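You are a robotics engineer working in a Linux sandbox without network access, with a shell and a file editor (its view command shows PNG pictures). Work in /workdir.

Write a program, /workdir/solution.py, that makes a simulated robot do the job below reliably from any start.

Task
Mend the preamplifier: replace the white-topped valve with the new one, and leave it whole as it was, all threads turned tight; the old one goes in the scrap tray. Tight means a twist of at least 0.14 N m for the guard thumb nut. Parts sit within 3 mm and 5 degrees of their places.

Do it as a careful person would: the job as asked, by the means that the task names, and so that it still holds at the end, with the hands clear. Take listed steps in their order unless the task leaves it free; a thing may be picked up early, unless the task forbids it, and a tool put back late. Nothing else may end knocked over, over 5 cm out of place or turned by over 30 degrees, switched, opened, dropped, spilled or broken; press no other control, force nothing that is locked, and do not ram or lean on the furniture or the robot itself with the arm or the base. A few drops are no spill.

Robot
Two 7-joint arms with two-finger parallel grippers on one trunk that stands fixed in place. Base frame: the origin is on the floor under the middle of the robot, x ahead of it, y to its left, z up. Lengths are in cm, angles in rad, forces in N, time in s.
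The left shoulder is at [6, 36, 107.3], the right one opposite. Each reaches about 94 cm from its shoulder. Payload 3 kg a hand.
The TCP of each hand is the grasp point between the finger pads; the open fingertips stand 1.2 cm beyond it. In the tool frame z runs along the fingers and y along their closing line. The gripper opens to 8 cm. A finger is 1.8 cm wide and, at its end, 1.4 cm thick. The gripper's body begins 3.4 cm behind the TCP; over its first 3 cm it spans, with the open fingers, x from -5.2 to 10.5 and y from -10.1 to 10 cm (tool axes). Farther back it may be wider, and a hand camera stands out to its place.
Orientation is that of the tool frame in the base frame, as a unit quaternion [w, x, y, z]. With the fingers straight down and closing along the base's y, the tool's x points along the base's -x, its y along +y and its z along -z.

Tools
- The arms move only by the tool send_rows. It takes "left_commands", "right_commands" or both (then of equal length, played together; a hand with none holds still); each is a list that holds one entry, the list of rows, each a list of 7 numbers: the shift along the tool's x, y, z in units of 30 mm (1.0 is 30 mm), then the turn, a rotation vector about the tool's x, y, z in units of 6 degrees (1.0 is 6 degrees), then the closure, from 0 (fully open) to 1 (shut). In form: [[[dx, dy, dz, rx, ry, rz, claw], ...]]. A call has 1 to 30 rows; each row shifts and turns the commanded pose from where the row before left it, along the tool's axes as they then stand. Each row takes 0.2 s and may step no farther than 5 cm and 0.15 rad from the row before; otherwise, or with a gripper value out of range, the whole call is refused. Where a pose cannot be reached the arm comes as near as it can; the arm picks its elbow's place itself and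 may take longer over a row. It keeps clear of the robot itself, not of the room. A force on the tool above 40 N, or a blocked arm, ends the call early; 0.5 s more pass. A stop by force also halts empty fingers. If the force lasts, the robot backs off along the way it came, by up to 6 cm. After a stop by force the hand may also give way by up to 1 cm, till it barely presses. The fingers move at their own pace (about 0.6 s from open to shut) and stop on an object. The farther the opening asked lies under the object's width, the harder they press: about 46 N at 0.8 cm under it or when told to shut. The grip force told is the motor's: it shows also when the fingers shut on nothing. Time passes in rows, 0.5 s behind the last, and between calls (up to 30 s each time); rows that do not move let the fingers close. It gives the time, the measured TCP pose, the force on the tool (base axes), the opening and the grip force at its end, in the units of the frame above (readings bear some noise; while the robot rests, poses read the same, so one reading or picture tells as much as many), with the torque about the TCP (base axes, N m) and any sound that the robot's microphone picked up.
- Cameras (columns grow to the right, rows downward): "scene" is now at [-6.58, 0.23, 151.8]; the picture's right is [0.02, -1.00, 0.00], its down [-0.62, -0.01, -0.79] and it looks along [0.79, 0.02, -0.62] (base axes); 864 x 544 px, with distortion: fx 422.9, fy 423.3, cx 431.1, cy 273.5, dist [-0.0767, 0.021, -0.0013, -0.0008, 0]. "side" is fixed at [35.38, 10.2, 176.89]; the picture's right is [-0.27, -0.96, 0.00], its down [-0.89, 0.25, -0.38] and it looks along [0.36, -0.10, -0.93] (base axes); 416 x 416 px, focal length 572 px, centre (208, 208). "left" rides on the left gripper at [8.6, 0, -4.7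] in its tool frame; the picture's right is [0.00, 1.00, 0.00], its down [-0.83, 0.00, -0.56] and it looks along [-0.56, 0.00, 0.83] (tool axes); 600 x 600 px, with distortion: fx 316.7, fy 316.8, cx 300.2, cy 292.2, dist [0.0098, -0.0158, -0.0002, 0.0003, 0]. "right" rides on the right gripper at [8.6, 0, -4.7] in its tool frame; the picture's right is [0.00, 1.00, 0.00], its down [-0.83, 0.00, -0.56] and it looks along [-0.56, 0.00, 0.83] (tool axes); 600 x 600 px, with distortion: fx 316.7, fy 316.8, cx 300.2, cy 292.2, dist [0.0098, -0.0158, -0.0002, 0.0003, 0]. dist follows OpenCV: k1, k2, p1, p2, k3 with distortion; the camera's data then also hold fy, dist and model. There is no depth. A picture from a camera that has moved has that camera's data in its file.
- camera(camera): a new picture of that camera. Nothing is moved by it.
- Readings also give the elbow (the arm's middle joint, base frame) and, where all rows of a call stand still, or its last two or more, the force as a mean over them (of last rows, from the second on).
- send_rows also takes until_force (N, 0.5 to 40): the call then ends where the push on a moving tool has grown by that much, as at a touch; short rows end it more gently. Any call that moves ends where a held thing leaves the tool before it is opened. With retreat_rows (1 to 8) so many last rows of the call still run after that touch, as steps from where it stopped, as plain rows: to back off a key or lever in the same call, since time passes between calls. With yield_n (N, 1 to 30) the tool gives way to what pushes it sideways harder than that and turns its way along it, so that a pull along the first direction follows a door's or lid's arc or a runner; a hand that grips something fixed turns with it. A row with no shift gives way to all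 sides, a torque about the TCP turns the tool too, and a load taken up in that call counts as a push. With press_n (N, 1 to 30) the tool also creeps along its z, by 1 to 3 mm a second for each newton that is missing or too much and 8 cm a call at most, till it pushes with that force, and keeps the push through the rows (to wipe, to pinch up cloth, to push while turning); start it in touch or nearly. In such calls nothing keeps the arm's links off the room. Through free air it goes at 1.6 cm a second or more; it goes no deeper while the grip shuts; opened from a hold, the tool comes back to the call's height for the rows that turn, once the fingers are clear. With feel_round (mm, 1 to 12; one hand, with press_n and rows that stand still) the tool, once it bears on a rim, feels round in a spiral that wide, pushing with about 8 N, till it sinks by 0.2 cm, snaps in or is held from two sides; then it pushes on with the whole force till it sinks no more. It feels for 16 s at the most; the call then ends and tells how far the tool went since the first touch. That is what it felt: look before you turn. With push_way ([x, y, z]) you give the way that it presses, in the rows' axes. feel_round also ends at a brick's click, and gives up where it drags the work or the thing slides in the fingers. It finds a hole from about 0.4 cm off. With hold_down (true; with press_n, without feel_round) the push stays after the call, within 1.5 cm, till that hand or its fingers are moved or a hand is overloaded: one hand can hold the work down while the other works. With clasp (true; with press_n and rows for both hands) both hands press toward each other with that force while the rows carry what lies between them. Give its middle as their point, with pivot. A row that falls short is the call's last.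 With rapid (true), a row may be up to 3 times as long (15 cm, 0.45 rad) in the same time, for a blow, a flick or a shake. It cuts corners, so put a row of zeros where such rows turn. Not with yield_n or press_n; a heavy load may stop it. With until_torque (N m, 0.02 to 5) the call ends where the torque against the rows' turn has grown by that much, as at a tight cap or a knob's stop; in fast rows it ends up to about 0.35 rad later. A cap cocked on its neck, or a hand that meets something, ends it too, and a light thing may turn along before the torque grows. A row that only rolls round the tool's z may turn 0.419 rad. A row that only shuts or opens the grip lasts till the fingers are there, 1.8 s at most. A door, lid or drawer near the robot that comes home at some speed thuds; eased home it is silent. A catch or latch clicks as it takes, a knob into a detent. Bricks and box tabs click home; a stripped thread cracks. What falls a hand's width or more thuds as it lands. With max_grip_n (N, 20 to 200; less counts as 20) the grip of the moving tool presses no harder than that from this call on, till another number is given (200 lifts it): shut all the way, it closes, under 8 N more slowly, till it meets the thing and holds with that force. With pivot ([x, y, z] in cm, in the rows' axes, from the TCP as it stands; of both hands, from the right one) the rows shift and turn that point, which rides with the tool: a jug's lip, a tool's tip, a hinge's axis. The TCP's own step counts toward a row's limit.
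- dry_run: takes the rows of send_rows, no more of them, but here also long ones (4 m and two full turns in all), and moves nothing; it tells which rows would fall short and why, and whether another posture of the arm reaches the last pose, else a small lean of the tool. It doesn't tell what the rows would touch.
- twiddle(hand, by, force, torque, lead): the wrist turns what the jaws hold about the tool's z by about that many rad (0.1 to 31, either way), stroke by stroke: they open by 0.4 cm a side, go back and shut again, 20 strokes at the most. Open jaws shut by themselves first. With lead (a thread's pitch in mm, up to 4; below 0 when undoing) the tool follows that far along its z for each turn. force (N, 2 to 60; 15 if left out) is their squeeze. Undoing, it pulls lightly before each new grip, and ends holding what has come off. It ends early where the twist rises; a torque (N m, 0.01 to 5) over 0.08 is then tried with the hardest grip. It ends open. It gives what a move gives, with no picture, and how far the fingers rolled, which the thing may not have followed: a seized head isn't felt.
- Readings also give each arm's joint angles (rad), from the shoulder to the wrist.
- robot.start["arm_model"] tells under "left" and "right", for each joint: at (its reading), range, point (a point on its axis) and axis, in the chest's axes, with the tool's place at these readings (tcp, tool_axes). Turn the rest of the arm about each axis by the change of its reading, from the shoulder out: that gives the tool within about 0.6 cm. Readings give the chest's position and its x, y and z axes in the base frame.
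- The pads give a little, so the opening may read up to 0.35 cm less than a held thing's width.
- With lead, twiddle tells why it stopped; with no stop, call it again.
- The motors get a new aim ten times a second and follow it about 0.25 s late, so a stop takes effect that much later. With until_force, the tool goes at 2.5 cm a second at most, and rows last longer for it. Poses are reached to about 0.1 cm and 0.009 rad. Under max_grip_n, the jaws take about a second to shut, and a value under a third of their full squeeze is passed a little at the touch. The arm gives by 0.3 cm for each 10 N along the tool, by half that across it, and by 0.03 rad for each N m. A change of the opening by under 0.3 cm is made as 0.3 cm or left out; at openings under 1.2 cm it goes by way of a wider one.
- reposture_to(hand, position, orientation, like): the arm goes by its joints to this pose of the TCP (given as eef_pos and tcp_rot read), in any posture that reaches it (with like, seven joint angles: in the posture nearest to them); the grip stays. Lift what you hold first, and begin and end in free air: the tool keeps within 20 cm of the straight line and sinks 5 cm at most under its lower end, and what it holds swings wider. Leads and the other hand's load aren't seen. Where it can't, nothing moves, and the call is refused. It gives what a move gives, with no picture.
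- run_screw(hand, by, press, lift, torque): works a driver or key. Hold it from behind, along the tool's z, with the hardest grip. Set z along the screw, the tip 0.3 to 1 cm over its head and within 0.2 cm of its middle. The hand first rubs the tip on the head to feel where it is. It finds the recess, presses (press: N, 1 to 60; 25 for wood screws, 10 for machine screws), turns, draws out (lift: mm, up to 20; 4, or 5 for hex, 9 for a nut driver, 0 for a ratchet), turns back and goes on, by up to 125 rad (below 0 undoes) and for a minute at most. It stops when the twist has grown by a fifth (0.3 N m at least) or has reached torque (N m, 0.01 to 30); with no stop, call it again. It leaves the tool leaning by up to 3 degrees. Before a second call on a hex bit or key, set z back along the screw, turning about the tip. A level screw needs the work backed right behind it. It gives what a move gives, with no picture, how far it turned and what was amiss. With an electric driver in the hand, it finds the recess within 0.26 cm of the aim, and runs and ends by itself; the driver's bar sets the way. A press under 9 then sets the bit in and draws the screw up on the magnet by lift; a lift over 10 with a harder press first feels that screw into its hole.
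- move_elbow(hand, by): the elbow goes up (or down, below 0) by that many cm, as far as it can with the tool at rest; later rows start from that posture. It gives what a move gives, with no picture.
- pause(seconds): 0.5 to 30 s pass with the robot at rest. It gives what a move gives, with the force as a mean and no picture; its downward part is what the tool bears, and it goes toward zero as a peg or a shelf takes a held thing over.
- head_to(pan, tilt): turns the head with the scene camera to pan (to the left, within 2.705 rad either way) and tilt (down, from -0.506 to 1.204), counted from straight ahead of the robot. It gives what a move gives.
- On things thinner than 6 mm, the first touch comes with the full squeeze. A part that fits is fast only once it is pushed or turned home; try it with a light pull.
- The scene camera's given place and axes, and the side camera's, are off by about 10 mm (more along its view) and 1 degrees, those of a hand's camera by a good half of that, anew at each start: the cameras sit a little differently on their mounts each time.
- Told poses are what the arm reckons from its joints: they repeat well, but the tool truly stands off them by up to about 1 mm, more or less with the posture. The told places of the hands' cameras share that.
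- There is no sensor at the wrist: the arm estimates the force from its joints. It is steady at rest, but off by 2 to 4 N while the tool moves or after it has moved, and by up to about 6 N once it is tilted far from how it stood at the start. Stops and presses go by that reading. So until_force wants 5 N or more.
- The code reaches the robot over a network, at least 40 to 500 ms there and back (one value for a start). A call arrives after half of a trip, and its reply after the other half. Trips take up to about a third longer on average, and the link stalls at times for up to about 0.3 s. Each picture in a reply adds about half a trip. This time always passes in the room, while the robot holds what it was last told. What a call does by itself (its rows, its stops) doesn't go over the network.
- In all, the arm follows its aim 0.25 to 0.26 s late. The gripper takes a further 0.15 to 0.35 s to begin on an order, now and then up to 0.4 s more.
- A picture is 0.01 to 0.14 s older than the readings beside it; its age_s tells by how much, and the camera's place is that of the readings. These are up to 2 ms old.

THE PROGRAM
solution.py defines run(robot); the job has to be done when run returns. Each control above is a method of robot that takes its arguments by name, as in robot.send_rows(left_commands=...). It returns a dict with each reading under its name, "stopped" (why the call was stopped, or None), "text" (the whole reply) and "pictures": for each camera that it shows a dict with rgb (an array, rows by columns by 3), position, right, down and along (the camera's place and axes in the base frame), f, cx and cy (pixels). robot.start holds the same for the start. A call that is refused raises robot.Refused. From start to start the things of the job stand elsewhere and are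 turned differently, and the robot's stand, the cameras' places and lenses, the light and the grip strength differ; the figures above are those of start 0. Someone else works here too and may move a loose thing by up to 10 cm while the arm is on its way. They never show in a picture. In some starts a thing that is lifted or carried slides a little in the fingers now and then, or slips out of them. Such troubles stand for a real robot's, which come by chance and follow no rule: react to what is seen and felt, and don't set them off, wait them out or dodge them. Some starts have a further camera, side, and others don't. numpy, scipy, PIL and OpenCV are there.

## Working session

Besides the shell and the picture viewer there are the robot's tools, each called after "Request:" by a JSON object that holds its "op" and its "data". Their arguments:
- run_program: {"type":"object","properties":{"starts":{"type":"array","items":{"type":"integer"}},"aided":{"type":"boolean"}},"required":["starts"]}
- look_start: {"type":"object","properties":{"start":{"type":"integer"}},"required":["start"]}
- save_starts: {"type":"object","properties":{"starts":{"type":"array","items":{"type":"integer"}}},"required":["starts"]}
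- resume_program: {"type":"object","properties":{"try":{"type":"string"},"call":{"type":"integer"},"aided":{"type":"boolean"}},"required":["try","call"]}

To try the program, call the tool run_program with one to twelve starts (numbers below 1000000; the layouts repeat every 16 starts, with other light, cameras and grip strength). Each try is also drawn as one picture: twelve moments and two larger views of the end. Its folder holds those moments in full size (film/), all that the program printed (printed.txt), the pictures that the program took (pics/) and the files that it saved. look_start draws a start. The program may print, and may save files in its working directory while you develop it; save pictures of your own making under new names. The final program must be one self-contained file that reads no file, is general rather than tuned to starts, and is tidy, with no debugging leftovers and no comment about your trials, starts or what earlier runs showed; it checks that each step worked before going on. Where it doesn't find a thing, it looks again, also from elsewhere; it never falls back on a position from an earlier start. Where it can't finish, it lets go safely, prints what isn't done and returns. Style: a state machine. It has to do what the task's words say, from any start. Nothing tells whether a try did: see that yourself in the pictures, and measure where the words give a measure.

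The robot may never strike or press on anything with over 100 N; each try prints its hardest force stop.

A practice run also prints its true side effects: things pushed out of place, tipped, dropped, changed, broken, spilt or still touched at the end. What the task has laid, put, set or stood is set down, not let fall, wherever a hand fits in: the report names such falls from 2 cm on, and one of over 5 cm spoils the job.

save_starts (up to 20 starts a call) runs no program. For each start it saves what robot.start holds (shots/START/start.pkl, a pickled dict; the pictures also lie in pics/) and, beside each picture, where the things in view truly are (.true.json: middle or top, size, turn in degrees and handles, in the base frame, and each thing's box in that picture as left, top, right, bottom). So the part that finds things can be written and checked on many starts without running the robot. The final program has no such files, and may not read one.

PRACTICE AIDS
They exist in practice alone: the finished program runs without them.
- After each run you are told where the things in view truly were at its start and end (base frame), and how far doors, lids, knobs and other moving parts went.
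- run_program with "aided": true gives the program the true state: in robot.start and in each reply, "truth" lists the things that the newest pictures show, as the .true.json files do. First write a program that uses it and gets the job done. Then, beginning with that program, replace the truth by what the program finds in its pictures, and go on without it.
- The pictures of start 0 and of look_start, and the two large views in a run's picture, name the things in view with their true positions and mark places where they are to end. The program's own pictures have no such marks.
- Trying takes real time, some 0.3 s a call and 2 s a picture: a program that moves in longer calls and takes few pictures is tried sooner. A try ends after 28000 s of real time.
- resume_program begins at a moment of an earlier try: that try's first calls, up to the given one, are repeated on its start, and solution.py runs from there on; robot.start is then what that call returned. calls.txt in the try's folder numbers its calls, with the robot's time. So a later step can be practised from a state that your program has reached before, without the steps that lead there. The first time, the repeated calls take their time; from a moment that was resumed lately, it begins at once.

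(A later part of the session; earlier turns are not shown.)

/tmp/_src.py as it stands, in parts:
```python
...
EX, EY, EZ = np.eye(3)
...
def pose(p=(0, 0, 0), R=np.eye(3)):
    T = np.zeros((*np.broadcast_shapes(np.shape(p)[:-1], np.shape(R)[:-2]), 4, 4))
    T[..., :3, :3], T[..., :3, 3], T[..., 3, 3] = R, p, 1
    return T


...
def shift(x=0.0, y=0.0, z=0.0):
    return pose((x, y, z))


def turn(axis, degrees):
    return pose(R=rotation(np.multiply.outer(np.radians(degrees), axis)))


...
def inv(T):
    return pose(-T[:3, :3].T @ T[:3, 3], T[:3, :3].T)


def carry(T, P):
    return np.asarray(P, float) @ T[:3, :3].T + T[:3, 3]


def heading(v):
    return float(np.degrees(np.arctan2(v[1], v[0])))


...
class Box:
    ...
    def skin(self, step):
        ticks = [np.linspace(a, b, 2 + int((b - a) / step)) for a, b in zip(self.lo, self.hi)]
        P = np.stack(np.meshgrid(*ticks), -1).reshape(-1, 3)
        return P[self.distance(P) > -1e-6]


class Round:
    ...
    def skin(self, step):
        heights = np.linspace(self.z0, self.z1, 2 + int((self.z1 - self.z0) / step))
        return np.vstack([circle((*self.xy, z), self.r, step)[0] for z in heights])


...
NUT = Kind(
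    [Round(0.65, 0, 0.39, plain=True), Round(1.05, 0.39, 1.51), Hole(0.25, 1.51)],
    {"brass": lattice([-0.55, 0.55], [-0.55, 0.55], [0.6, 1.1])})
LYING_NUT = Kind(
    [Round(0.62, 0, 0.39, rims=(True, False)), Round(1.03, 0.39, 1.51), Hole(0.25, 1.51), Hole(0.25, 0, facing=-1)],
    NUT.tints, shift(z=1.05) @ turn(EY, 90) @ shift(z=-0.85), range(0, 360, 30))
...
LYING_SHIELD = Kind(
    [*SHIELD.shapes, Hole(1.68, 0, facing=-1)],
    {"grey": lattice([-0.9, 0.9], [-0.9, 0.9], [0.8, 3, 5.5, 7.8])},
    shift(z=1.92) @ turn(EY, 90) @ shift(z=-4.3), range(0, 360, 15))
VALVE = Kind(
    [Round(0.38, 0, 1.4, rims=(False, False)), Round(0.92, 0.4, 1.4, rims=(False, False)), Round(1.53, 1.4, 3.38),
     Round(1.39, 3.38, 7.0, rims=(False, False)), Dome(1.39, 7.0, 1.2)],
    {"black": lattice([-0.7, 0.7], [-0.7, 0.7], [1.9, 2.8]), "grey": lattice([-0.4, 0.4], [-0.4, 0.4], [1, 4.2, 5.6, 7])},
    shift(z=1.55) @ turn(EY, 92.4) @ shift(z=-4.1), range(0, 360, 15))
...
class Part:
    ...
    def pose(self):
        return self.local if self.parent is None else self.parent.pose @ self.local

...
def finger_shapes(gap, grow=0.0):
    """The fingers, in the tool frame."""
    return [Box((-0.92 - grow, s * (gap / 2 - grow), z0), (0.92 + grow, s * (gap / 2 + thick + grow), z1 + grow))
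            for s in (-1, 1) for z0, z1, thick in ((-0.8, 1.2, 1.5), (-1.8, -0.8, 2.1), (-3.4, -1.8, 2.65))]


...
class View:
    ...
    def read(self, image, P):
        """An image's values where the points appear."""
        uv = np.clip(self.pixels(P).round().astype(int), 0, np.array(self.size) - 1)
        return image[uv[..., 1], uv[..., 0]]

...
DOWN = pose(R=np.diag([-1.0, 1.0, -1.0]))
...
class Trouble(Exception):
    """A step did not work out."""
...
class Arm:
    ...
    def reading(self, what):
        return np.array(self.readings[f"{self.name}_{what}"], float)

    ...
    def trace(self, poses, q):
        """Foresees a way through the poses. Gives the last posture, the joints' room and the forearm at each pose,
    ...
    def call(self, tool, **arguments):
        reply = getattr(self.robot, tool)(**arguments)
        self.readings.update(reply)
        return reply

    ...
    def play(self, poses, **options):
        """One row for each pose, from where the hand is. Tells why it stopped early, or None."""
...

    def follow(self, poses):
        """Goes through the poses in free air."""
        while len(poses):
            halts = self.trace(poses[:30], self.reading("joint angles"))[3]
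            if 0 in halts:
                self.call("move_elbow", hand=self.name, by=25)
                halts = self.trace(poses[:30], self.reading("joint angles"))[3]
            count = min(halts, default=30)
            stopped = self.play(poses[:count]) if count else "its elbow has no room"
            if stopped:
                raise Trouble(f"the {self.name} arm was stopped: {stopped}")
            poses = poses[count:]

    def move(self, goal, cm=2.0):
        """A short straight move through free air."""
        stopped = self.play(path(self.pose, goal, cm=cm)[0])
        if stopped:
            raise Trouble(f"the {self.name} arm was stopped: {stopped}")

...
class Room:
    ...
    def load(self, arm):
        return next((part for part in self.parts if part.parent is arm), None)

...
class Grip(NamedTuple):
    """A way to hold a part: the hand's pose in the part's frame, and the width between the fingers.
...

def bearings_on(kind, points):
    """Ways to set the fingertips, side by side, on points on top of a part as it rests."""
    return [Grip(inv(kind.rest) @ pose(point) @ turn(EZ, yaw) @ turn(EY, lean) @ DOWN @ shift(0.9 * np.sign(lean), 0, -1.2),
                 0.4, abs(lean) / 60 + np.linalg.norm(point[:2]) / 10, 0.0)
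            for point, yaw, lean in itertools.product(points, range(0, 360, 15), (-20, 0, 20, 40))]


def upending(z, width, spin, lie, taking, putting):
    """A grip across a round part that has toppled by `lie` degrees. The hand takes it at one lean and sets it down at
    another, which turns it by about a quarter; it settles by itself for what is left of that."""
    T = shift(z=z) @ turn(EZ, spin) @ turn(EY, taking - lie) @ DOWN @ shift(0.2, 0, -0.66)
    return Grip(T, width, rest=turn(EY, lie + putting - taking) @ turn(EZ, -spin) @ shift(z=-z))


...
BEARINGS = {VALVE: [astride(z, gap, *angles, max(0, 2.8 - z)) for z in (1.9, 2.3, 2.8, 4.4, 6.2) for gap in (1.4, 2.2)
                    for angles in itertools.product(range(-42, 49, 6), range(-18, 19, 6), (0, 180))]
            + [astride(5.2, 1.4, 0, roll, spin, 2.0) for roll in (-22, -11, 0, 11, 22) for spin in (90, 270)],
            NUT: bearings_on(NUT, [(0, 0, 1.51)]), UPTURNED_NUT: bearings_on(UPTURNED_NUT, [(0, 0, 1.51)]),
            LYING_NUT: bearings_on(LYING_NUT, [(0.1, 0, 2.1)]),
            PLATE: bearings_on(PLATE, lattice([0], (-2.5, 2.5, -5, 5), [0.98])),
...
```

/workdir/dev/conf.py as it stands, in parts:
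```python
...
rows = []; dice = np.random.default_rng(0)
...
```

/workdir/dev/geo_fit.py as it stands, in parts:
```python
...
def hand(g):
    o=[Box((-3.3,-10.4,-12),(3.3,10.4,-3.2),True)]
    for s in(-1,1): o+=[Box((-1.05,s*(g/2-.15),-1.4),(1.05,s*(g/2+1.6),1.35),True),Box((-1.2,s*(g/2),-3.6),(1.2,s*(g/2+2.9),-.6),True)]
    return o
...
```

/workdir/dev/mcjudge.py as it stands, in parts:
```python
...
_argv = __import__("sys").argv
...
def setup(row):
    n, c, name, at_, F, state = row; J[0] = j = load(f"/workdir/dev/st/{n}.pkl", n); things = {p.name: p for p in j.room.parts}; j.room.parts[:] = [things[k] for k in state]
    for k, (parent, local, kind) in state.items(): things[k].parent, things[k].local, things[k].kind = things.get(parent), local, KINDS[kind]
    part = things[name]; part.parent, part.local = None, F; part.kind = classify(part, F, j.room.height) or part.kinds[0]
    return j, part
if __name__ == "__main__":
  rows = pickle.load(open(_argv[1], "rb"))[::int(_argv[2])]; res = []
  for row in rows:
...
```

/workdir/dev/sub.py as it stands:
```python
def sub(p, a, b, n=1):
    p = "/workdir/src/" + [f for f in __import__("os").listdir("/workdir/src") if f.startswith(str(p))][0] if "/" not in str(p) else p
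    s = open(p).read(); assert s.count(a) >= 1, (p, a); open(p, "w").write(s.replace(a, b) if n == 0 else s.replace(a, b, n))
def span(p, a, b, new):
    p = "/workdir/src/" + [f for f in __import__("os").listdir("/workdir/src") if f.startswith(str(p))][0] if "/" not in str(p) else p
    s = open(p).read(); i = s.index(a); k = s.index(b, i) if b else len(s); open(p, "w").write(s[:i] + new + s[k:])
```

```bash
cd /workdir && export OMP_NUM_THREADS=1; python -c "
import pickle
print([len(pickle.load(open(f'/tmp/mcr/{k}.pkl','rb'))) for k in 'ab'])"; (timeout 560 python dev/mcjudge.py /tmp/mcr/a.pkl 1 /tmp/mcr/ja.pkl > /tmp/mcr/ja.log 2>&1 &) ; timeout 560 python dev/mcjudge.py /tmp/mcr/b.pkl 1 /tmp/mcr/jb.pkl > /tmp/mcr/jb.log 2>&1; cat /tmp/mcr/j?.log | tail -n 10; cat > /tmp/mcr/sum.py <<'E'
import pickle,sys,numpy as np
from collections import Counter
np.set_printoptions(suppress=True, precision=1, linewidth=200)
R=[r for f in sys.argv[1:] for r in pickle.load(open(f,'rb'))]
print(len(R), Counter(r[1] for r in R))
for name in sorted({r[0][2].split()[-1] for r in R}): print(name, Counter(r[1] for r in R if r[0][2].endswith(name)))
for k,r in enumerate(R):
    if r[1] in ("NONE","ODD","FLOOR"): print(k, r[0][:3], r[1], r[4], "from", r[0][3], "to", r[2], "low %.1f up %.2f"%(r[3], r[0][4][2,2]))
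E
python /tmp/mcr/sum.py /tmp/mcr/ja.pkl /tmp/mcr/jb.pkl
```

```text
[388, 380]
387 Counter({'NONE': 119, 'direct': 100, 'aslant': 94, 'FLOOR': 34, 'ODD': 24, 'drag': 16})
nut Counter({'direct': 48, 'NONE': 40, 'aslant': 35, 'drag': 2, 'ODD': 2, 'FLOOR': 1})
plate Counter({'aslant': 37, 'direct': 11, 'drag': 9, 'NONE': 4, 'FLOOR': 3, 'ODD': 1})
shield Counter({'NONE': 26, 'aslant': 10, 'direct': 7, 'FLOOR': 6, 'ODD': 3, 'drag': 1})
valve Counter({'NONE': 49, 'direct': 34, 'FLOOR': 24, 'ODD': 18, 'aslant': 12, 'drag': 4})
2 (0, 0, 'new valve') NONE VALVE from [-1.  18.7  7.7] to [ 2.6 30.4  1.5] low 0.0 up -0.04
3 (0, 0, 'new valve') FLOOR PROPPED1_0 from [ 0.6 17.8  8.2] to [-14.6  18.4 -26.3] low -29.1 up -0.46
7 (0, 1, 'left nut') NONE LYING_NUT from [-1.7 22.3  6.1] to [-2.5 21.1  1. ] low 0.0 up 0.00
8 (0, 2, 'right nut') NONE UPTURNED_NUT from [  3.  -23.2   9. ] to [  0.4 -24.    1.1] low 0.4 up -1.00
9 (0, 2, 'right nut') NONE LYING_NUT from [  3.2 -24.8   7.9] to [ -1.4 -24.9   1.4] low 0.4 up 0.00
11 (0, 2, 'right nut') NONE LYING_NUT from [-0.4 -6.5 18.8] to [ -2.9 -13.1   1. ] low 0.0 up 0.00
13 (0, 3, 'guard plate') NONE PROPPED0_0 from [ 1.1  6.1 19.5] to [2.7 9.3 3.3] low -0.0 up 0.57
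14 (0, 3, 'guard plate') NONE PROPPED0_0 from [ 1.7  8.9 18.4] to [0.3 9.6 3.9] low 0.0 up 0.80
15 (0, 3, 'guard plate') ODD PLATE from [ 1.   5.7 19.6] to [ 3.7 10.8  2.2] low -0.0 up 0.42
17 (0, 4, 'shield') NONE LYING_SHIELD from [ 2.3 13.7 24.3] to [ 2.2 27.8  1.9] low 0.0 up 0.00
18 (0, 4, 'shield') NONE PROPPED2_0 from [ 2.2  9.9 26.1] to [11.3  7.7  6.9] low 1.7 up 0.40
19 (0, 4, 'shield') NONE LYING_SHIELD from [ 2.3 16.  23. ] to [-0.2 25.8  1.9] low 0.0 up 0.00
20 (0, 5, 'old valve') NONE VALVE from [-2.6 -7.5 20.3] to [ -4.5 -15.7   1.5] low 0.0 up -0.04
21 (0, 5, 'old valve') FLOOR PROPPED1_0 from [ -0.4 -13.7  16.5] to [-15.8 -13.4 -20.2] low -23.0 up -0.44
22 (0, 5, 'old valve') NONE VALVE from [-2.8 -5.5 20.8] to [  4.2 -11.5   1.5] low 0.0 up -0.04
23 (0, 5, 'old valve') NONE VALVE from [-1.4 -1.2 17. ] to [ 1.7 -1.6  7.3] low 5.6 up 0.07
28 (0, 7, 'new valve') ODD VALVE from [-0.9 18.7  6.7] to [-1.  18.5  3.7] low -0.0 up 1.00
29 (0, 7, 'new valve') NONE VALVE from [ 1.3 16.8  8.4] to [ 9.6 23.1  1.5] low 0.0 up -0.04
30 (0, 7, 'new valve') ODD VALVE from [-3.7 15.3  8.2] to [-3.9 14.6  3.8] low 0.0 up 1.00
31 (0, 7, 'new valve') ODD VALVE from [ 0.7 18.5  8.4] to [ 0.5 19.2  3.7] low -0.0 up 1.00
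32 (0, 8, 'shield') NONE LYING_SHIELD from [ 0.3 29.9 12.6] to [ 8.1 16.7  1.9] low 0.0 up 0.00
33 (0, 8, 'shield') NONE LYING_SHIELD from [-0.5 33.5 12.6] to [ 1.3 43.   1.9] low -0.0 up -0.00
40 (0, 10, 'right nut') NONE UPTURNED_NUT from [  3.2 -23.7  10. ] to [  1.  -21.6   1.1] low 0.4 up -1.00
41 (0, 10, 'right nut') NONE LYING_NUT from [  3.3 -28.9   7. ] to [  3.  -28.7   1. ] low 0.0 up 0.00
43 (0, 10, 'right nut') NONE UPTURNED_NUT from [  3.2 -21.2  11.4] to [  2.9 -22.    1.1] low 0.4 up -1.00
45 (0, 11, 'left nut') NONE LYING_NUT from [ 0.4  7.8 18.4] to [-1. 13.  1.] low 0.0 up 0.00
46 (0, 11, 'left nut') NONE LYING_NUT from [ 0.7  9.3 17.8] to [8.3 5.8 1. ] low 0.0 up 0.00
47 (0, 11, 'left nut') NONE LYING_NUT from [ 1.  20.2 10.7] to [ 3. 18.  1.] low 0.0 up 0.00
48 (2, 0, 'new valve') NONE VALVE from [ 3.  23.1  6.2] to [ 2.9 36.4  1.5] low -0.0 up -0.04
49 (2, 0, 'new valve') NONE VALVE from [ 3.9 21.3  6.4] to [ 3.8 35.4  1.5] low -0.0 up -0.04
50 (2, 0, 'new valve') NONE VALVE from [ 1.7 25.7  5.8] to [ 0.2 32.9  1.5] low -0.0 up -0.04
52 (2, 1, 'new valve') FLOOR VALVE from [-2.9 20.8  7.4] to [-15.7  27.2 -27.1] low -30.8 up 0.95
54 (2, 1, 'new valve') NONE VALVE from [-1.9 25.5  7. ] to [-5.4 21.1  1.5] low 0.0 up -0.04
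55 (2, 1, 'new valve') FLOOR VALVE from [-4.8 23.8  6.9] to [-17.2  33.1 -24.1] low -27.6 up 0.91
57 (2, 2, 'left nut') NONE LYING_NUT from [-0.2  6.8 19. ] to [ 5.1 13.2  1. ] low 0.0 up 0.00
59 (2, 2, 'left nut') NONE LYING_NUT from [-1.6 19.4 12.2] to [-3.4 24.8  1. ] low 0.0 up 0.00
61 (2, 3, 'right nut') NONE LYING_NUT from [  4.9 -19.1  15. ] to [  9.7 -15.5   1. ] low 0.0 up 0.00
62 (2, 3, 'right nut') NONE LYING_NUT from [  1.9 -12.1  17.1] to [ -3.  -13.9   1. ] low 0.0 up 0.00
68 (2, 5, 'shield') ODD SHIELD from [ 1.3  3.8 27.3] to [-1.3  3.2 15.2] low 6.9 up 0.85
69 (2, 5, 'shield') NONE LYING_SHIELD from [ 4.5 10.5 21.8] to [ 7.3 31.4  1.9] low 0.0 up -0.00
70 (2, 5, 'shield') NONE LYING_SHIELD from [ 2.2  6.1 27.7] to [ 9.9 16.8  1.9] low 0.0 up 0.00
71 (2, 6, 'old valve') NONE VALVE from [ 4.9 -6.6 16.5] to [  3.7 -14.8   1.5] low -0.0 up -0.04
72 (2, 6, 'old valve') NONE PROPPED1_0 from [ 4.  -2.3 16.7] to [2.6 2.4 6.7] low 4.5 up -0.28
74 (2, 6, 'old valve') FLOOR PROPPED1_0 from [  4.  -10.3  14.7] to [-16.9 -20.2 -33.3] low -35.3 up -0.23
79 (2, 8, 'new valve') FLOOR VALVE from [-3.   2.9 12.7] to [-21.8  -0.  -30.3] low -31.9 up -0.09
80 (2, 8, 'new valve') FLOOR PROPPED1_0 from [-6.2  5.2 12.7] to [-15.    4.7 -12.4] low -15.5 up 0.76
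81 (2, 8, 'new valve') NONE VALVE from [-1.6 15.9  9. ] to [-4.7 10.7  1.5] low 0.0 up -0.04
82 (2, 8, 'new valve') FLOOR VALVE from [-3.  12.1 10.6] to [-15.6  18.1 -16.1] low -19.6 up 0.90
83 (2, 9, 'shield') NONE LYING_SHIELD from [ 3.5 10.2 22.3] to [ 8.9 23.1  1.9] low 0.0 up -0.00
85 (2, 9, 'shield') ODD SHIELD from [ 0.8  0.8 24.8] to [9.1 0.1 0. ] low -0.0 up -1.00
86 (2, 9, 'shield') NONE LYING_SHIELD from [ 4.  14.4 16.8] to [-6.4 11.6  1.9] low -0.0 up -0.00
97 (2, 12, 'left nut') NONE NUT from [ 0.8  8.6 17.9] to [0.6 9.4 0.8] low -0.0 up 1.00
99 (4, 0, 'new valve') ODD VALVE from [ 1.8 14.   8.6] to [ 1.9 13.3  5.7] low 2.0 up 1.00
100 (4, 0, 'new valve') NONE PROPPED1_0 from [ 1.5 14.9  8.4] to [ 7.  15.8  2.2] low 0.0 up -0.26
101 (4, 0, 'new valve') NONE VALVE from [-0.9 17.   7.1] to [-2.7 22.2  1.5] low -0.0 up -0.04
102 (4, 0, 'new valve') NONE VALVE from [ 1.  14.6  7.5] to [ 1.  20.5  1.5] low -0.0 up -0.04
107 (4, 2, 'right nut') NONE LYING_NUT from [  3.3 -20.4  12.2] to [  3.1 -20.9   1.5] low 0.4 up 0.00
108 (4, 2, 'right nut') NONE NUT from [  2.8 -17.1  13.9] to [  3.2 -19.3   1.2] low 0.4 up 1.00
109 (4, 2, 'right nut') NONE LYING_NUT from [  2.5 -14.6  15.2] to [  3.2 -24.7   1.5] low 0.4 up 0.00
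110 (4, 2, 'right nut') NONE LYING_NUT from [-0.5 -6.4 18.8] to [  4.5 -10.2   1. ] low 0.0 up 0.00
111 (4, 3, 'guard plate') NONE PROPPED0_0 from [ 3.  11.1 17.1] to [-0.1  9.1  3.7] low 0.7 up 0.57
115 (4, 4, 'shield') FLOOR SHIELD from [ 0.3  4.1 27.4] to [-29.7   4.1 -22.1] low -30.4 up 0.84
117 (4, 5, 'old valve') FLOOR PROPPED1_0 from [  3.7 -13.8  13.4] to [-14.8 -12.7 -27.9] low -31.1 up 0.80
118 (4, 5, 'old valve') NONE VALVE from [  4.  -11.8  14. ] to [ 10.2 -12.1   1.5] low -0.0 up -0.04
120 (4, 5, 'old valve') NONE VALVE from [ 4.8 -6.9 15. ] to [ 2.5 -5.6  6. ] low 4.5 up -0.04
125 (4, 7, 'new valve') FLOOR VALVE from [-2.6  0.1 13.9] to [-17.2  -1.2 -29.3] low -33.6 up -0.94
126 (4, 7, 'new valve') FLOOR PROPPED1_0 from [-6.2  5.8 14.3] to [-15.7   6.2 -19.4] low -21.2 up -0.15
127 (4, 7, 'new valve') FLOOR PROPPED1_0 from [-2.  -0.1 13.5] to [-24.9  -3.  -32.2] low -35.3 up -0.56
128 (4, 7, 'new valve') FLOOR VALVE from [ 0.2 13.7  8.5] to [-14.9  16.1 -23.9] low -25.6 up -0.10
129 (4, 8, 'shield') FLOOR SHIELD from [ 0.6  3.1 26.6] to [-20.7   0.5 -14.8] low -23.6 up 0.99
130 (4, 8, 'shield') NONE LYING_SHIELD from [ 1.9  9.5 25.9] to [ 0.5 18.   3.9] low 2.0 up -0.00
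131 (4, 8, 'shield') NONE PROPPED2_0 from [ 2.1 12.6 21.3] to [3.2 5.6 9.1] low 2.0 up 0.66
137 (4, 10, 'right nut') NONE NUT from [  2.9 -14.8  14.3] to [ 6.4 -9.1  0.8] low -0.0 up 1.00
138 (4, 10, 'right nut') NONE NUT from [  3.1 -18.6  12. ] to [  0.4 -20.5   1.2] low 0.4 up 1.00
139 (4, 10, 'right nut') NONE LYING_NUT from [  5.8 -34.4   5.3] to [  4.1 -33.8   1. ] low 0.0 up 0.00
144 (4, 11, 'left nut') NONE LYING_NUT from [ 0.  20.   9.2] to [-0.1 18.1  1. ] low 0.0 up 0.00
145 (6, 0, 'new valve') FLOOR PROPPED1_0 from [-0.2 16.9  6.2] to [  2.8  47.5 -23.2] low -26.4 up 0.80
146 (6, 0, 'new valve') NONE VALVE from [-0.1 25.2  1.9] to [ 0.4 30.5  1.5] low -0.0 up -0.04
147 (6, 0, 'new valve') FLOOR VALVE from [ 0.1 19.8  6. ] to [  2.2  47.2 -18.7] low -22.0 up 0.81
148 (6, 0, 'new valve') NONE VALVE from [-0.1 25.2  3.7] to [ 0.  29.2  1.5] low -0.0 up -0.04
149 (6, 1, 'new valve') NONE VALVE from [-0.1 24.3  7.9] to [-2.9 21.7  1.5] low -0.0 up -0.04
150 (6, 1, 'new valve') FLOOR PROPPED1_0 from [ 0.5 21.7  7.8] to [-14.1  20.5 -17.2] low -19.7 up -0.36
152 (6, 1, 'new valve') NONE VALVE from [ 0.4 25.4 10.2] to [ 4.1 22.7  1.5] low -0.0 up -0.04
153 (6, 2, 'left nut') NONE LYING_NUT from [-0.2  7.1 18.9] to [-0.2  8.6  1. ] low 0.0 up 0.00
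155 (6, 2, 'left nut') NONE LYING_NUT from [-2.5 22.   8.6] to [-2.6 21.4  1. ] low 0.0 up 0.00
158 (6, 3, 'right nut') NONE LYING_NUT from [ -1.8 -18.8   3.5] to [ -1.9 -17.    1. ] low 0.0 up 0.00
162 (6, 4, 'guard plate') NONE PROPPED0_0 from [ 1.6  3.1 18.4] to [ 6.6 15.4  1.5] low -0.0 up 0.87
165 (1, 0, 'new valve') NONE VALVE from [-1.  22.1  6.8] to [ 4.1 23.   1.5] low -0.0 up -0.04
166 (1, 0, 'new valve') ODD VALVE from [ 3.2 13.9  7.7] to [ 3.  14.4  5.7] low 2.0 up 1.00
167 (1, 0, 'new valve') NONE VALVE from [ 0.9 19.   8. ] to [-2.9 22.   1.5] low -0.0 up -0.04
170 (1, 1, 'left nut') FLOOR LYING_NUT from [-0.1 10.1 17.1] to [-11.7   7.6 -19. ] low -20.0 up 0.16
175 (1, 2, 'right nut') NONE LYING_NUT from [ -1.7 -18.9   4.7] to [ -2.8 -18.    1. ] low 0.0 up 0.00
181 (1, 4, 'shield') NONE LYING_SHIELD from [ 2.4 -4.9 27.2] to [  1.8 -19.6   1.9] low 0.0 up -0.00
182 (1, 4, 'shield') NONE LYING_SHIELD from [ 0.9 -2.  25.7] to [  5.4 -13.5   1.9] low 0.0 up 0.00
183 (1, 5, 'old valve') FLOOR VALVE from [ -2.6 -19.    9. ] to [-12.8 -17.5 -13.4] low -16.8 up 0.85
184 (1, 5, 'old valve') FLOOR PROPPED1_0 from [-5.7 -6.  13.4] to [-12.9  -3.6 -11.7] low -14.0 up 0.39
185 (1, 5, 'old valve') FLOOR PROPPED1_0 from [ -5.5 -11.9  13.3] to [-12.5  -9.  -12. ] low -13.9 up 0.21
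190 (1, 7, 'new valve') ODD VALVE from [ 3.8 13.6  9.1] to [ 4.  13.5  5.7] low 2.0 up 1.00
191 (1, 7, 'new valve') NONE VALVE from [ 2.6  1.5 14.1] to [ 0.4 -3.3  6. ] low 4.4 up -0.04
192 (1, 7, 'new valve') NONE VALVE from [ 4.4 13.1  9.2] to [8.7 9.7 1.5] low 0.0 up -0.04
197 (1, 9, 'guard plate') FLOOR PROPPED0_0 from [-4.8 35.4  4.8] to [ -5.5  35.  -15.8] low -20.2 up 0.83
198 (1, 9, 'guard plate') FLOOR PROPPED0_0 from [-4.2 37.6  4.1] to [ -5.8  36.9 -29.2] low -31.6 up 0.78
199 (1, 9, 'guard plate') FLOOR PROPPED0_0 from [-4.9 35.2  4.9] to [ -5.1  35.  -17.8] low -21.3 up 0.91
203 (1, 10, 'right nut') ODD NUT from [  0.6 -13.3  15.1] to [-0.4 -9.   1.1] low -0.0 up 0.43
209 (3, 0, 'new valve') NONE VALVE from [ 0.8 20.1  5.9] to [ 3.2 17.3  1.5] low 0.0 up -0.04
210 (3, 0, 'new valve') FLOOR VALVE from [ 2.6 14.3  7.5] to [-13.4  17.3 -25.6] low -27.3 up -0.11
211 (3, 0, 'new valve') ODD VALVE from [ 7.9 13.7  8. ] to [ 8.  14.   5.7] low 2.0 up 1.00
213 (3, 1, 'left nut') NONE LYING_NUT from [ 0.8 20.1 10.3] to [-1.1 22.3  1. ] low 0.0 up -0.00
214 (3, 1, 'left nut') NONE LYING_NUT from [ 0.7 20.3 10. ] to [-0.7 22.5  1. ] low 0.0 up 0.00
216 (3, 1, 'left nut') NONE UPTURNED_NUT from [ 0.2  6.9 18.7] to [ 4.1 10.3  0.7] low -0.0 up -1.00
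225 (3, 4, 'shield') NONE PROPPED2_0 from [ 5.3  3.7 23.9] to [12.  13.   4.1] low 0.0 up 0.26
226 (3, 4, 'shield') NONE PROPPED2_0 from [ 0.4  0.3 24.5] to [11.5  7.3  2.7] low 0.8 up -0.21
228 (3, 4, 'shield') NONE LYING_SHIELD from [ 5.5  4.1 23.6] to [ 1.5 16.8  1.9] low 0.0 up -0.00
229 (3, 5, 'old valve') NONE VALVE from [  5.6 -11.3  12.2] to [ -0.5 -14.3   1.5] low 0.0 up -0.04
230 (3, 5, 'old valve') NONE VALVE from [ 1.7 -0.8 13.9] to [ -4.5 -10.7   1.5] low 0.0 up -0.04
231 (3, 5, 'old valve') NONE VALVE from [  5.4 -15.5  10.8] to [  6.7 -12.5   1.5] low 0.0 up -0.04
233 (3, 6, 'old valve') FLOOR VALVE from [  3.5 -28.5   6.4] to [-13.  -23.  -11.4] low -14.8 up 0.83
236 (3, 7, 'new valve') ODD VALVE from [ 5.   2.7 15. ] to [ 4.9  1.7 12.2] low 8.4 up 1.00
237 (3, 7, 'new valve') ODD VALVE from [ 4.7  0.6 15.6] to [ 4.8 -0.7 12.2] low 8.4 up 1.00
238 (3, 7, 'new valve') NONE VALVE from [ 6.2 13.5 11.9] to [-0.9 11.4  1.5] low 0.0 up -0.04
241 (3, 8, 'shield') NONE LYING_SHIELD from [ 0.9 11.9 17.5] to [ 1.3 22.9  1.9] low 0.0 up 0.00
243 (3, 8, 'shield') FLOOR PROPPED2_0 from [ 0.4  0.5 24.7] to [-26.7 -18.6 -22.4] low -29.5 up 0.65
250 (3, 10, 'right nut') NONE LYING_NUT from [ -1.1 -16.2   5.7] to [ -0.7 -13.6   1. ] low 0.0 up 0.00
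256 (5, 0, 'new valve') NONE VALVE from [ 0.5 24.1  5.5] to [ 1.5 28.   1.5] low 0.0 up -0.04
259 (5, 0, 'new valve') NONE VALVE from [ 0.2 24.7  4.4] to [-3.2 30.1  1.5] low -0.0 up -0.04
261 (5, 1, 'new valve') FLOOR PROPPED1_0 from [-2.6 15.6  7.1] to [-13.3  10.9 -16.4] low -18.3 up -0.17
262 (5, 1, 'new valve') ODD VALVE from [ 1.  13.8  8.7] to [ 0.9 13.6  5.7] low 2.0 up 1.00
263 (5, 1, 'new valve') ODD VALVE from [-3.7 16.1  6.9] to [-3.3 15.6  3.7] low -0.0 up 1.00
267 (5, 2, 'left nut') NONE LYING_NUT from [ 0.9  6.6 18.5] to [6.  9.5 1. ] low 0.0 up 0.00
269 (5, 3, 'right nut') ODD NUT from [ 0.3 -8.8 17.7] to [ 3.  -9.2  1.2] low 0.0 up -0.79
277 (5, 5, 'shield') NONE LYING_SHIELD from [ 5.3 -3.9 21.9] to [  1.4 -17.4   1.9] low 0.0 up -0.00
278 (5, 5, 'shield') NONE LYING_SHIELD from [ 5.1 -7.4 20.3] to [  6.3 -23.9   1.9] low 0.0 up -0.00
279 (5, 6, 'old valve') NONE VALVE from [ 3.6 -1.8 17.7] to [ 9.6 -3.9  1.5] low -0.0 up -0.04
280 (5, 6, 'old valve') ODD VALVE from [ 3.9 -5.  17.8] to [  4.3 -10.1   7.6] low 4.0 up 0.93
282 (5, 6, 'old valve') ODD VALVE from [ 3.9 -4.4 17.9] to [ 5.2 -9.9  7.7] low 4.5 up 0.81
287 (5, 8, 'new valve') NONE VALVE from [ 4.8 14.7 12. ] to [ 7.3 13.4  1.5] low -0.0 up -0.04
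288 (5, 8, 'new valve') NONE VALVE from [ 4.4  0.6 15.8] to [ 0.1 -3.2  6. ] low 4.4 up -0.04
290 (5, 8, 'new valve') ODD VALVE from [ 2.7 14.2  9.9] to [ 2.6 14.1  5.8] low 2.0 up 1.00
291 (5, 9, 'shield') NONE PROPPED2_0 from [  4.  -13.5  14.5] to [11.  -7.5  4.2] low 0.0 up 0.28
292 (5, 9, 'shield') NONE LYING_SHIELD from [ 3.9 -9.  22.4] to [ -6.5 -13.1   1.9] low -0.0 up -0.00
293 (5, 9, 'shield') FLOOR SHIELD from [ 0.5 -0.5 24.7] to [-18.8   7.  -11.6] low -19.9 up 0.85
300 (5, 11, 'right nut') NONE LYING_NUT from [ -0.7 -15.3   7. ] to [ -1.5 -15.    1. ] low 0.0 up 0.00
301 (5, 11, 'right nut') NONE LYING_NUT from [ 1.7 -9.6 17.6] to [ 5.6 -9.2  1. ] low 0.0 up 0.00
307 (7, 0, 'new valve') NONE VALVE from [ 7.9 -9.5 17.9] to [ 8.7 -8.5  1.5] low 0.0 up -0.04
308 (7, 0, 'new valve') NONE VALVE from [  0.4 -19.8  11.3] to [  4.9 -24.7   1.5] low -0.0 up -0.04
310 (7, 0, 'new valve') NONE VALVE from [ -0.2 -20.2  10.8] to [  0.7 -15.1   1.5] low -0.0 up -0.04
315 (7, 2, 'right nut') NONE LYING_NUT from [ -1.7 -20.7   3.5] to [ -2.9 -22.    1. ] low 0.0 up 0.00
323 (7, 4, 'shield') ODD SHIELD from [  3.9 -10.7  21.5] to [ 2.3 -8.1  8.6] low 0.0 up 0.90
324 (7, 4, 'shield') FLOOR SHIELD from [ 2.5 -1.8 23.7] to [-14.2 -12.6  -9.2] low -17.3 up 0.81
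325 (7, 5, 'old valve') ODD VALVE from [ 2.5 -2.4 17.7] to [ 2.3 -4.  10.3] low 6.6 up 0.96
328 (7, 6, 'old valve') NONE VALVE from [ -0.2 -30.    6.2] to [ -3.2 -28.    1.5] low 0.0 up -0.04
330 (7, 7, 'new valve') NONE VALVE from [ 4.2  6.1 13.7] to [ 6.  10.1  1.5] low 0.0 up -0.04
331 (7, 7, 'new valve') ODD VALVE from [ 2.8  1.3 14.7] to [3.  0.  9.6] low 6.0 up 0.90
332 (7, 7, 'new valve') ODD VALVE from [ 4.1 12.  10.3] to [ 4.4 11.6  3.7] low -0.0 up 1.00
333 (7, 7, 'new valve') ODD VALVE from [ 2.7  1.2 14.6] to [3.1 0.8 9.6] low 6.3 up 0.81
334 (7, 8, 'shield') FLOOR PROPPED2_0 from [ 1.6 -0.8 24.2] to [-21.4  -3.5 -21.5] low -23.1 up -0.48
335 (7, 8, 'shield') NONE PROPPED2_0 from [  3.  -13.4  15.6] to [10.2 -8.1  5.2] low 0.0 up 0.40
342 (7, 10, 'right nut') NONE UPTURNED_NUT from [  1.8 -12.8  13.9] to [ 4.8 -9.6  0.7] low -0.0 up -1.00
344 (7, 10, 'right nut') NONE LYING_NUT from [ -0.5 -20.1   5.8] to [  0.1 -21.1   1. ] low 0.0 up 0.00
345 (7, 11, 'left nut') NONE LYING_NUT from [ 1.3  9.8 17.2] to [ 6.6 10.2  1. ] low 0.0 up 0.00
349 (9, 0, 'new valve') NONE VALVE from [ 0.  24.2  5.5] to [-0.2 25.6  1.5] low -0.0 up -0.04
351 (9, 0, 'new valve') NONE VALVE from [-0.1 24.   2.8] to [-0.1 25.8  1.5] low 0.0 up -0.04
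352 (9, 0, 'new valve') NONE VALVE from [-0.1 24.   3.9] to [ 0.3 25.6  1.5] low 0.0 up -0.04
353 (9, 1, 'new valve') NONE VALVE from [-0.4 18.2 10.2] to [-4.3 16.9  1.5] low 0.0 up -0.04
356 (9, 1, 'new valve') FLOOR PROPPED1_0 from [ 2.3 14.   8.6] to [-13.3  13.1 -20.7] low -23.9 up -0.58
363 (9, 3, 'right nut') NONE UPTURNED_NUT from [  4.4 -21.   11.6] to [  3.6 -20.4   1.1] low 0.4 up -1.00
364 (9, 3, 'right nut') NONE LYING_NUT from [ 1.1 -8.4 18.1] to [ 12.1 -14.3   1. ] low 0.0 up 0.00
369 (9, 5, 'shield') NONE LYING_SHIELD from [ 2.2  9.2 25.4] to [12.4  8.1  2. ] low 0.1 up -0.01
370 (9, 5, 'shield') NONE PROPPED2_0 from [ 2.4 11.3 24.6] to [12.4  9.   1.9] low 0.0 up -0.24
371 (9, 6, 'old valve') NONE VALVE from [  4.6 -16.1  13.3] to [  8.4 -12.9   1.5] low 0.0 up -0.04
372 (9, 6, 'old valve') NONE VALVE from [ 5.  -7.3 14.1] to [  6.7 -14.5   1.5] low -0.0 up -0.04
378 (9, 8, 'new valve') FLOOR PROPPED1_0 from [ 4.3  2.8 15.3] to [-19.7   1.7 -19.3] low -22.8 up -0.69
379 (9, 8, 'new valve') NONE PROPPED1_0 from [ 5.4  8.2 16. ] to [10.   8.7  3.3] low -0.0 up -0.61
380 (9, 8, 'new valve') NONE VALVE from [ 3.7 12.8 10.1] to [9.6 9.4 1.5] low -0.0 up -0.04
381 (9, 8, 'new valve') NONE VALVE from [ 4.4 11.3 12.2] to [10.2 11.9  1.5] low -0.0 up -0.04
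382 (9, 9, 'shield') NONE LYING_SHIELD from [ 4.2  8.9 20.8] to [ 6.4 17.6  1.9] low -0.0 up 0.00
384 (9, 9, 'shield') NONE LYING_SHIELD from [ 1.7 26.  13.5] to [10.6 44.8  1.9] low 0.0 up 0.00
```

```bash
cd /workdir && export OMP_NUM_THREADS=1; python - <<'E'
s=open('dev/mcjudge.py').read()
s=s.replace("    return j, part\n","""    if part.kind.level in (VALVE, LYING_NUT, LYING_SHIELD): part.local = F @ turn(EZ, heading(-F[2, :2]))
    return j, part
""")
s=s.replace("rows = pickle.load(open(_argv[1], \"rb\"))[::int(_argv[2])]","rows = pickle.load(open(_argv[1], \"rb\")); rows = [r[0] for r in rows if r[1] in ('NONE', 'ODD')] if len(rows[0]) == 5 else rows; rows = rows[::int(_argv[2])]")
open('dev/mcjudge.py','w').write(s)
E
(timeout 570 python dev/mcjudge.py /tmp/mcr/a.pkl 1 /tmp/mcr/ja.pkl > /tmp/mcr/ja.log 2>&1 &) ; timeout 570 python dev/mcjudge.py /tmp/mcr/b.pkl 1 /tmp/mcr/jb.pkl > /tmp/mcr/jb.log 2>&1; cat /tmp/mcr/j?.log | tail -n 10; sed -i 's/in ("NONE","ODD","FLOOR")/in ("NONE",)/' /tmp/mcr/sum.py; python /tmp/mcr/sum.py /tmp/mcr/ja.pkl /tmp/mcr/jb.pkl | cut -c1-130
```

```text
624 Counter({'direct': 228, 'aslant': 221, 'FLOOR': 54, 'NONE': 51, 'ODD': 38, 'drag': 32})
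nut Counter({'direct': 92, 'aslant': 77, 'NONE': 24, 'drag': 6, 'ODD': 4, 'FLOOR': 3})
plate Counter({'aslant': 53, 'direct': 17, 'drag': 16, 'NONE': 5, 'FLOOR': 5, 'ODD': 4})
shield Counter({'aslant': 42, 'direct': 18, 'FLOOR': 11, 'NONE': 6, 'drag': 5, 'ODD': 4})
valve Counter({'direct': 101, 'aslant': 49, 'FLOOR': 35, 'ODD': 26, 'NONE': 16, 'drag': 5})
8 (0, 2, 'right nut') NONE UPTURNED_NUT from [  3.  -23.2   9. ] to [  0.4 -24.    1.1] low 0.4 up -1.00
13 (0, 3, 'guard plate') NONE PROPPED0_0 from [ 1.1  6.1 19.5] to [2.7 9.3 3.3] low -0.0 up 0.57
14 (0, 3, 'guard plate') NONE PROPPED0_0 from [ 1.7  8.9 18.4] to [0.3 9.6 3.9] low 0.0 up 0.80
29 (0, 7, 'new valve') NONE VALVE from [ 1.3 16.8  8.4] to [ 9.6 23.1  1.5] low 0.0 up -0.04
40 (0, 10, 'right nut') NONE UPTURNED_NUT from [  3.2 -23.7  10. ] to [  1.  -21.6   1.1] low 0.4 up -1.00
43 (0, 10, 'right nut') NONE UPTURNED_NUT from [  3.2 -21.2  11.4] to [  2.9 -22.    1.1] low 0.4 up -1.00
46 (0, 11, 'left nut') NONE LYING_NUT from [ 0.7  9.3 17.8] to [8.3 5.8 1. ] low 0.0 up 0.00
97 (2, 12, 'left nut') NONE NUT from [ 0.8  8.6 17.9] to [0.6 9.4 0.8] low -0.0 up 1.00
108 (4, 2, 'right nut') NONE NUT from [  2.8 -17.1  13.9] to [  3.2 -19.3   1.2] low 0.4 up 1.00
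111 (4, 3, 'guard plate') NONE PROPPED0_0 from [ 3.  11.1 17.1] to [-0.1  9.1  3.7] low 0.7 up 0.57
118 (4, 5, 'old valve') NONE VALVE from [  4.  -11.8  14. ] to [ 10.2 -12.1   1.5] low -0.0 up -0.04
137 (4, 10, 'right nut') NONE NUT from [  2.9 -14.8  14.3] to [ 6.4 -9.1  0.8] low -0.0 up 1.00
138 (4, 10, 'right nut') NONE NUT from [  3.1 -18.6  12. ] to [  0.4 -20.5   1.2] low 0.4 up 1.00
153 (6, 2, 'left nut') NONE LYING_NUT from [-0.2  7.1 18.9] to [-0.2  8.6  1. ] low 0.0 up 0.00
162 (6, 4, 'guard plate') NONE PROPPED0_0 from [ 1.6  3.1 18.4] to [ 6.6 15.4  1.5] low -0.0 up 0.87
170 (6, 6, 'old valve') NONE VALVE from [  5.9 -12.3  16.6] to [ 6.8 -9.9  1.5] low -0.0 up -0.04
218 (8, 6, 'old valve') NONE PROPPED1_0 from [ 4.3 -2.5 15.2] to [  4.9 -10.8   3.3] low -0.0 up -0.63
219 (8, 6, 'old valve') NONE VALVE from [ 4.2 -3.2 15.2] to [  3.8 -11.9   1.5] low 0.0 up -0.04
220 (8, 6, 'old valve') NONE VALVE from [ 3.8 -1.5 15. ] to [10.2 11.2  1.5] low -0.0 up -0.04
229 (8, 9, 'shield') NONE LYING_SHIELD from [ 0.9 -7.  28.8] to [ 9.1 -7.7  1.9] low 0.0 up -0.00
238 (8, 11, 'right nut') NONE UPTURNED_NUT from [ -0.2 -13.5  14. ] to [ 1.6 -9.2  0.7] low -0.0 up -1.00
251 (10, 1, 'new valve') NONE VALVE from [ 2.4 17.4  9.4] to [11.1 33.1  1.5] low 0.0 up -0.04
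266 (10, 5, 'shield') NONE LYING_SHIELD from [ 3.5 12.7 22. ] to [11.5  9.7  1.9] low 0.0 up -0.00
303 (12, 2, 'right nut') NONE NUT from [ 1.6 10.7 18.5] to [-2.3  9.7  0.8] low -0.0 up 1.00
304 (12, 2, 'right nut') NONE LYING_NUT from [ 0.9 15.9 14.5] to [10.  22.8  1. ] low 0.0 up 0.00
305 (12, 2, 'right nut') NONE NUT from [ 1.9  7.4 19.7] to [ 5.5 12.6  0.8] low -0.0 up 1.00
333 (1, 7, 'new valve') NONE VALVE from [ 4.4 13.1  9.2] to [8.7 9.7 1.5] low 0.0 up -0.04
357 (3, 1, 'left nut') NONE UPTURNED_NUT from [ 0.2  6.9 18.7] to [ 4.1 10.3  0.7] low -0.0 up -1.00
366 (3, 4, 'shield') NONE PROPPED2_0 from [ 5.3  3.7 23.9] to [12.  13.   4.1] low 0.0 up 0.26
408 (5, 2, 'left nut') NONE LYING_NUT from [ 0.9  6.6 18.5] to [6.  9.5 1. ] low 0.0 up 0.00
420 (5, 6, 'old valve') NONE VALVE from [ 3.6 -1.8 17.7] to [ 9.6 -3.9  1.5] low -0.0 up -0.04
442 (5, 11, 'right nut') NONE LYING_NUT from [ 1.7 -9.6 17.6] to [ 5.6 -9.2  1. ] low 0.0 up 0.00
448 (7, 0, 'new valve') NONE VALVE from [ 7.9 -9.5 17.9] to [ 8.7 -8.5  1.5] low 0.0 up -0.04
471 (7, 7, 'new valve') NONE VALVE from [ 4.2  6.1 13.7] to [ 6.  10.1  1.5] low 0.0 up -0.04
483 (7, 10, 'right nut') NONE UPTURNED_NUT from [  1.8 -12.8  13.9] to [ 4.8 -9.6  0.7] low -0.0 up -1.00
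486 (7, 11, 'left nut') NONE LYING_NUT from [ 1.3  9.8 17.2] to [ 6.6 10.2  1. ] low 0.0 up 0.00
504 (9, 3, 'right nut') NONE UPTURNED_NUT from [  4.4 -21.   11.6] to [  3.6 -20.4   1.1] low 0.4 up -1.00
505 (9, 3, 'right nut') NONE LYING_NUT from [ 1.1 -8.4 18.1] to [ 12.1 -14.3   1. ] low 0.0 up 0.00
510 (9, 5, 'shield') NONE LYING_SHIELD from [ 2.2  9.2 25.4] to [12.4  8.1  2. ] low 0.1 up -0.01
521 (9, 8, 'new valve') NONE VALVE from [ 3.7 12.8 10.1] to [9.6 9.4 1.5] low -0.0 up -0.04
525 (9, 9, 'shield') NONE LYING_SHIELD from [ 1.7 26.  13.5] to [10.6 44.8  1.9] low 0.0 up 0.00
534 (9, 11, 'right nut') NONE UPTURNED_NUT from [  3.6 -20.9  10.3] to [  4.5 -23.1   1.1] low 0.4 up -1.00
550 (11, 2, 'left nut') NONE LYING_NUT from [ 0.4  7.  18.7] to [9.  9.5 1. ] low 0.0 up 0.00
552 (11, 3, 'right nut') NONE LYING_NUT from [ 0.5 -7.7 18.6] to [ 1.3 -8.8  1. ] low 0.0 up 0.00
563 (11, 6, 'old valve') NONE VALVE from [  2.2 -14.6  15.7] to [  7.4 -15.1   1.5] low -0.0 up -0.04
593 (13, 1, 'left nut') NONE LYING_NUT from [ 0.7  8.7 18.8] to [ 8.3 11.2  1. ] low 0.0 up 0.00
604 (13, 3, 'guard plate') NONE PROPPED0_0 from [ 0.7  7.8 18.6] to [ 2.8 13.6  2.1] low -0.0 up 0.52
610 (13, 5, 'old valve') NONE VALVE from [ 5.4 -6.1 16.1] to [  7.6 -13.5   1.5] low 0.0 up -0.04
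613 (13, 6, 'old valve') NONE VALVE from [  3.9 -31.2   9.1] to [ 28.5 -14.2   1.5] low 0.0 up -0.04
614 (13, 6, 'old valve') NONE VALVE from [  4.  -31.4   8.7] to [ 30.  -27.4   1.5] low -0.0 up -0.04
622 (13, 8, 'shield') NONE LYING_SHIELD from [ 0.7 -6.5 28.6] to [9.1 4.4 3.1] low 1.2 up -0.00
```

```bash
cd /workdir && python - <<'E'
exec(open("dev/sub.py").read())
span(60, "def bearings_on(", "def upending(", '''def bearings_on(kind, points):
    """Ways to bear on points on top of a part as it rests: with both fingertips, or with one of the open hand."""
    tips = (0.4, 0, 0), (7.8, -4.65, 0), (7.8, 4.65, 0), (7.8, -4.65, -12), (7.8, 4.65, 12)
    return [Grip(inv(kind.rest) @ pose(point) @ turn(EZ, yaw) @ turn(EY, lean) @ DOWN @ turn(EX, roll)
                 @ shift(0.9 * np.sign(lean), aside, -1.2),
                 gap, abs(lean) / 60 + np.linalg.norm(point[:2]) / 10 + abs(aside) / 15 + abs(roll) / 30, 0.0)
            for point, yaw, lean, (gap, aside, roll) in itertools.product(points, range(0, 360, 15), (-20, 0, 20, 40), tips)]


''')
span(30, "    def follow(self, poses):", "    def move(self", '''    def follow(self, poses):
        """Goes through the poses in free air, and raises the elbow wherever it would swing out too far."""
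        while len(poses):
            for attempt in range(4):
                if attempt:
                    self.call("move_elbow", hand=self.name, by=25)
                count = min(self.trace(poses[:30], self.reading("joint angles"))[3], default=30)
                if count:
                    break
            stopped = self.play(poses[:count]) if count else "its elbow has no room"
            if stopped:
                raise Trouble(f"the {self.name} arm was stopped: {stopped}")
            poses = poses[count:]

''')
E
cat > /tmp/t1.py <<'E'
exec(open("/workdir/dev/off.py").read())
import time
b=[g for g in BEARINGS[NUT] if g.width>5 and abs(g.pose[2,1])>0.1][:200]
for g in b[2:4]:
    P=carry(g.pose, skin(finger_shapes(g.width),9)); print(g.pose[:3,3], P[P[:,1]>g.pose[1,3]][:,2].min(), P[P[:,1]<g.pose[1,3]][:,2].min(), carry(g.pose,[(0,4.65,1.2),(0,-4.65,1.2)]))
E
python /tmp/t1.py
```

```text
[ 0.   -4.8   1.72] 1.3540662318866805 -0.5795124927184814 [[ 0.    0.    1.51]
 [ 0.   -9.1  -0.42]]
[0.   4.8  1.72] -0.5795124927184814 1.3540662318866805 [[ 0.    9.1  -0.42]
 [ 0.    0.    1.51]]
```

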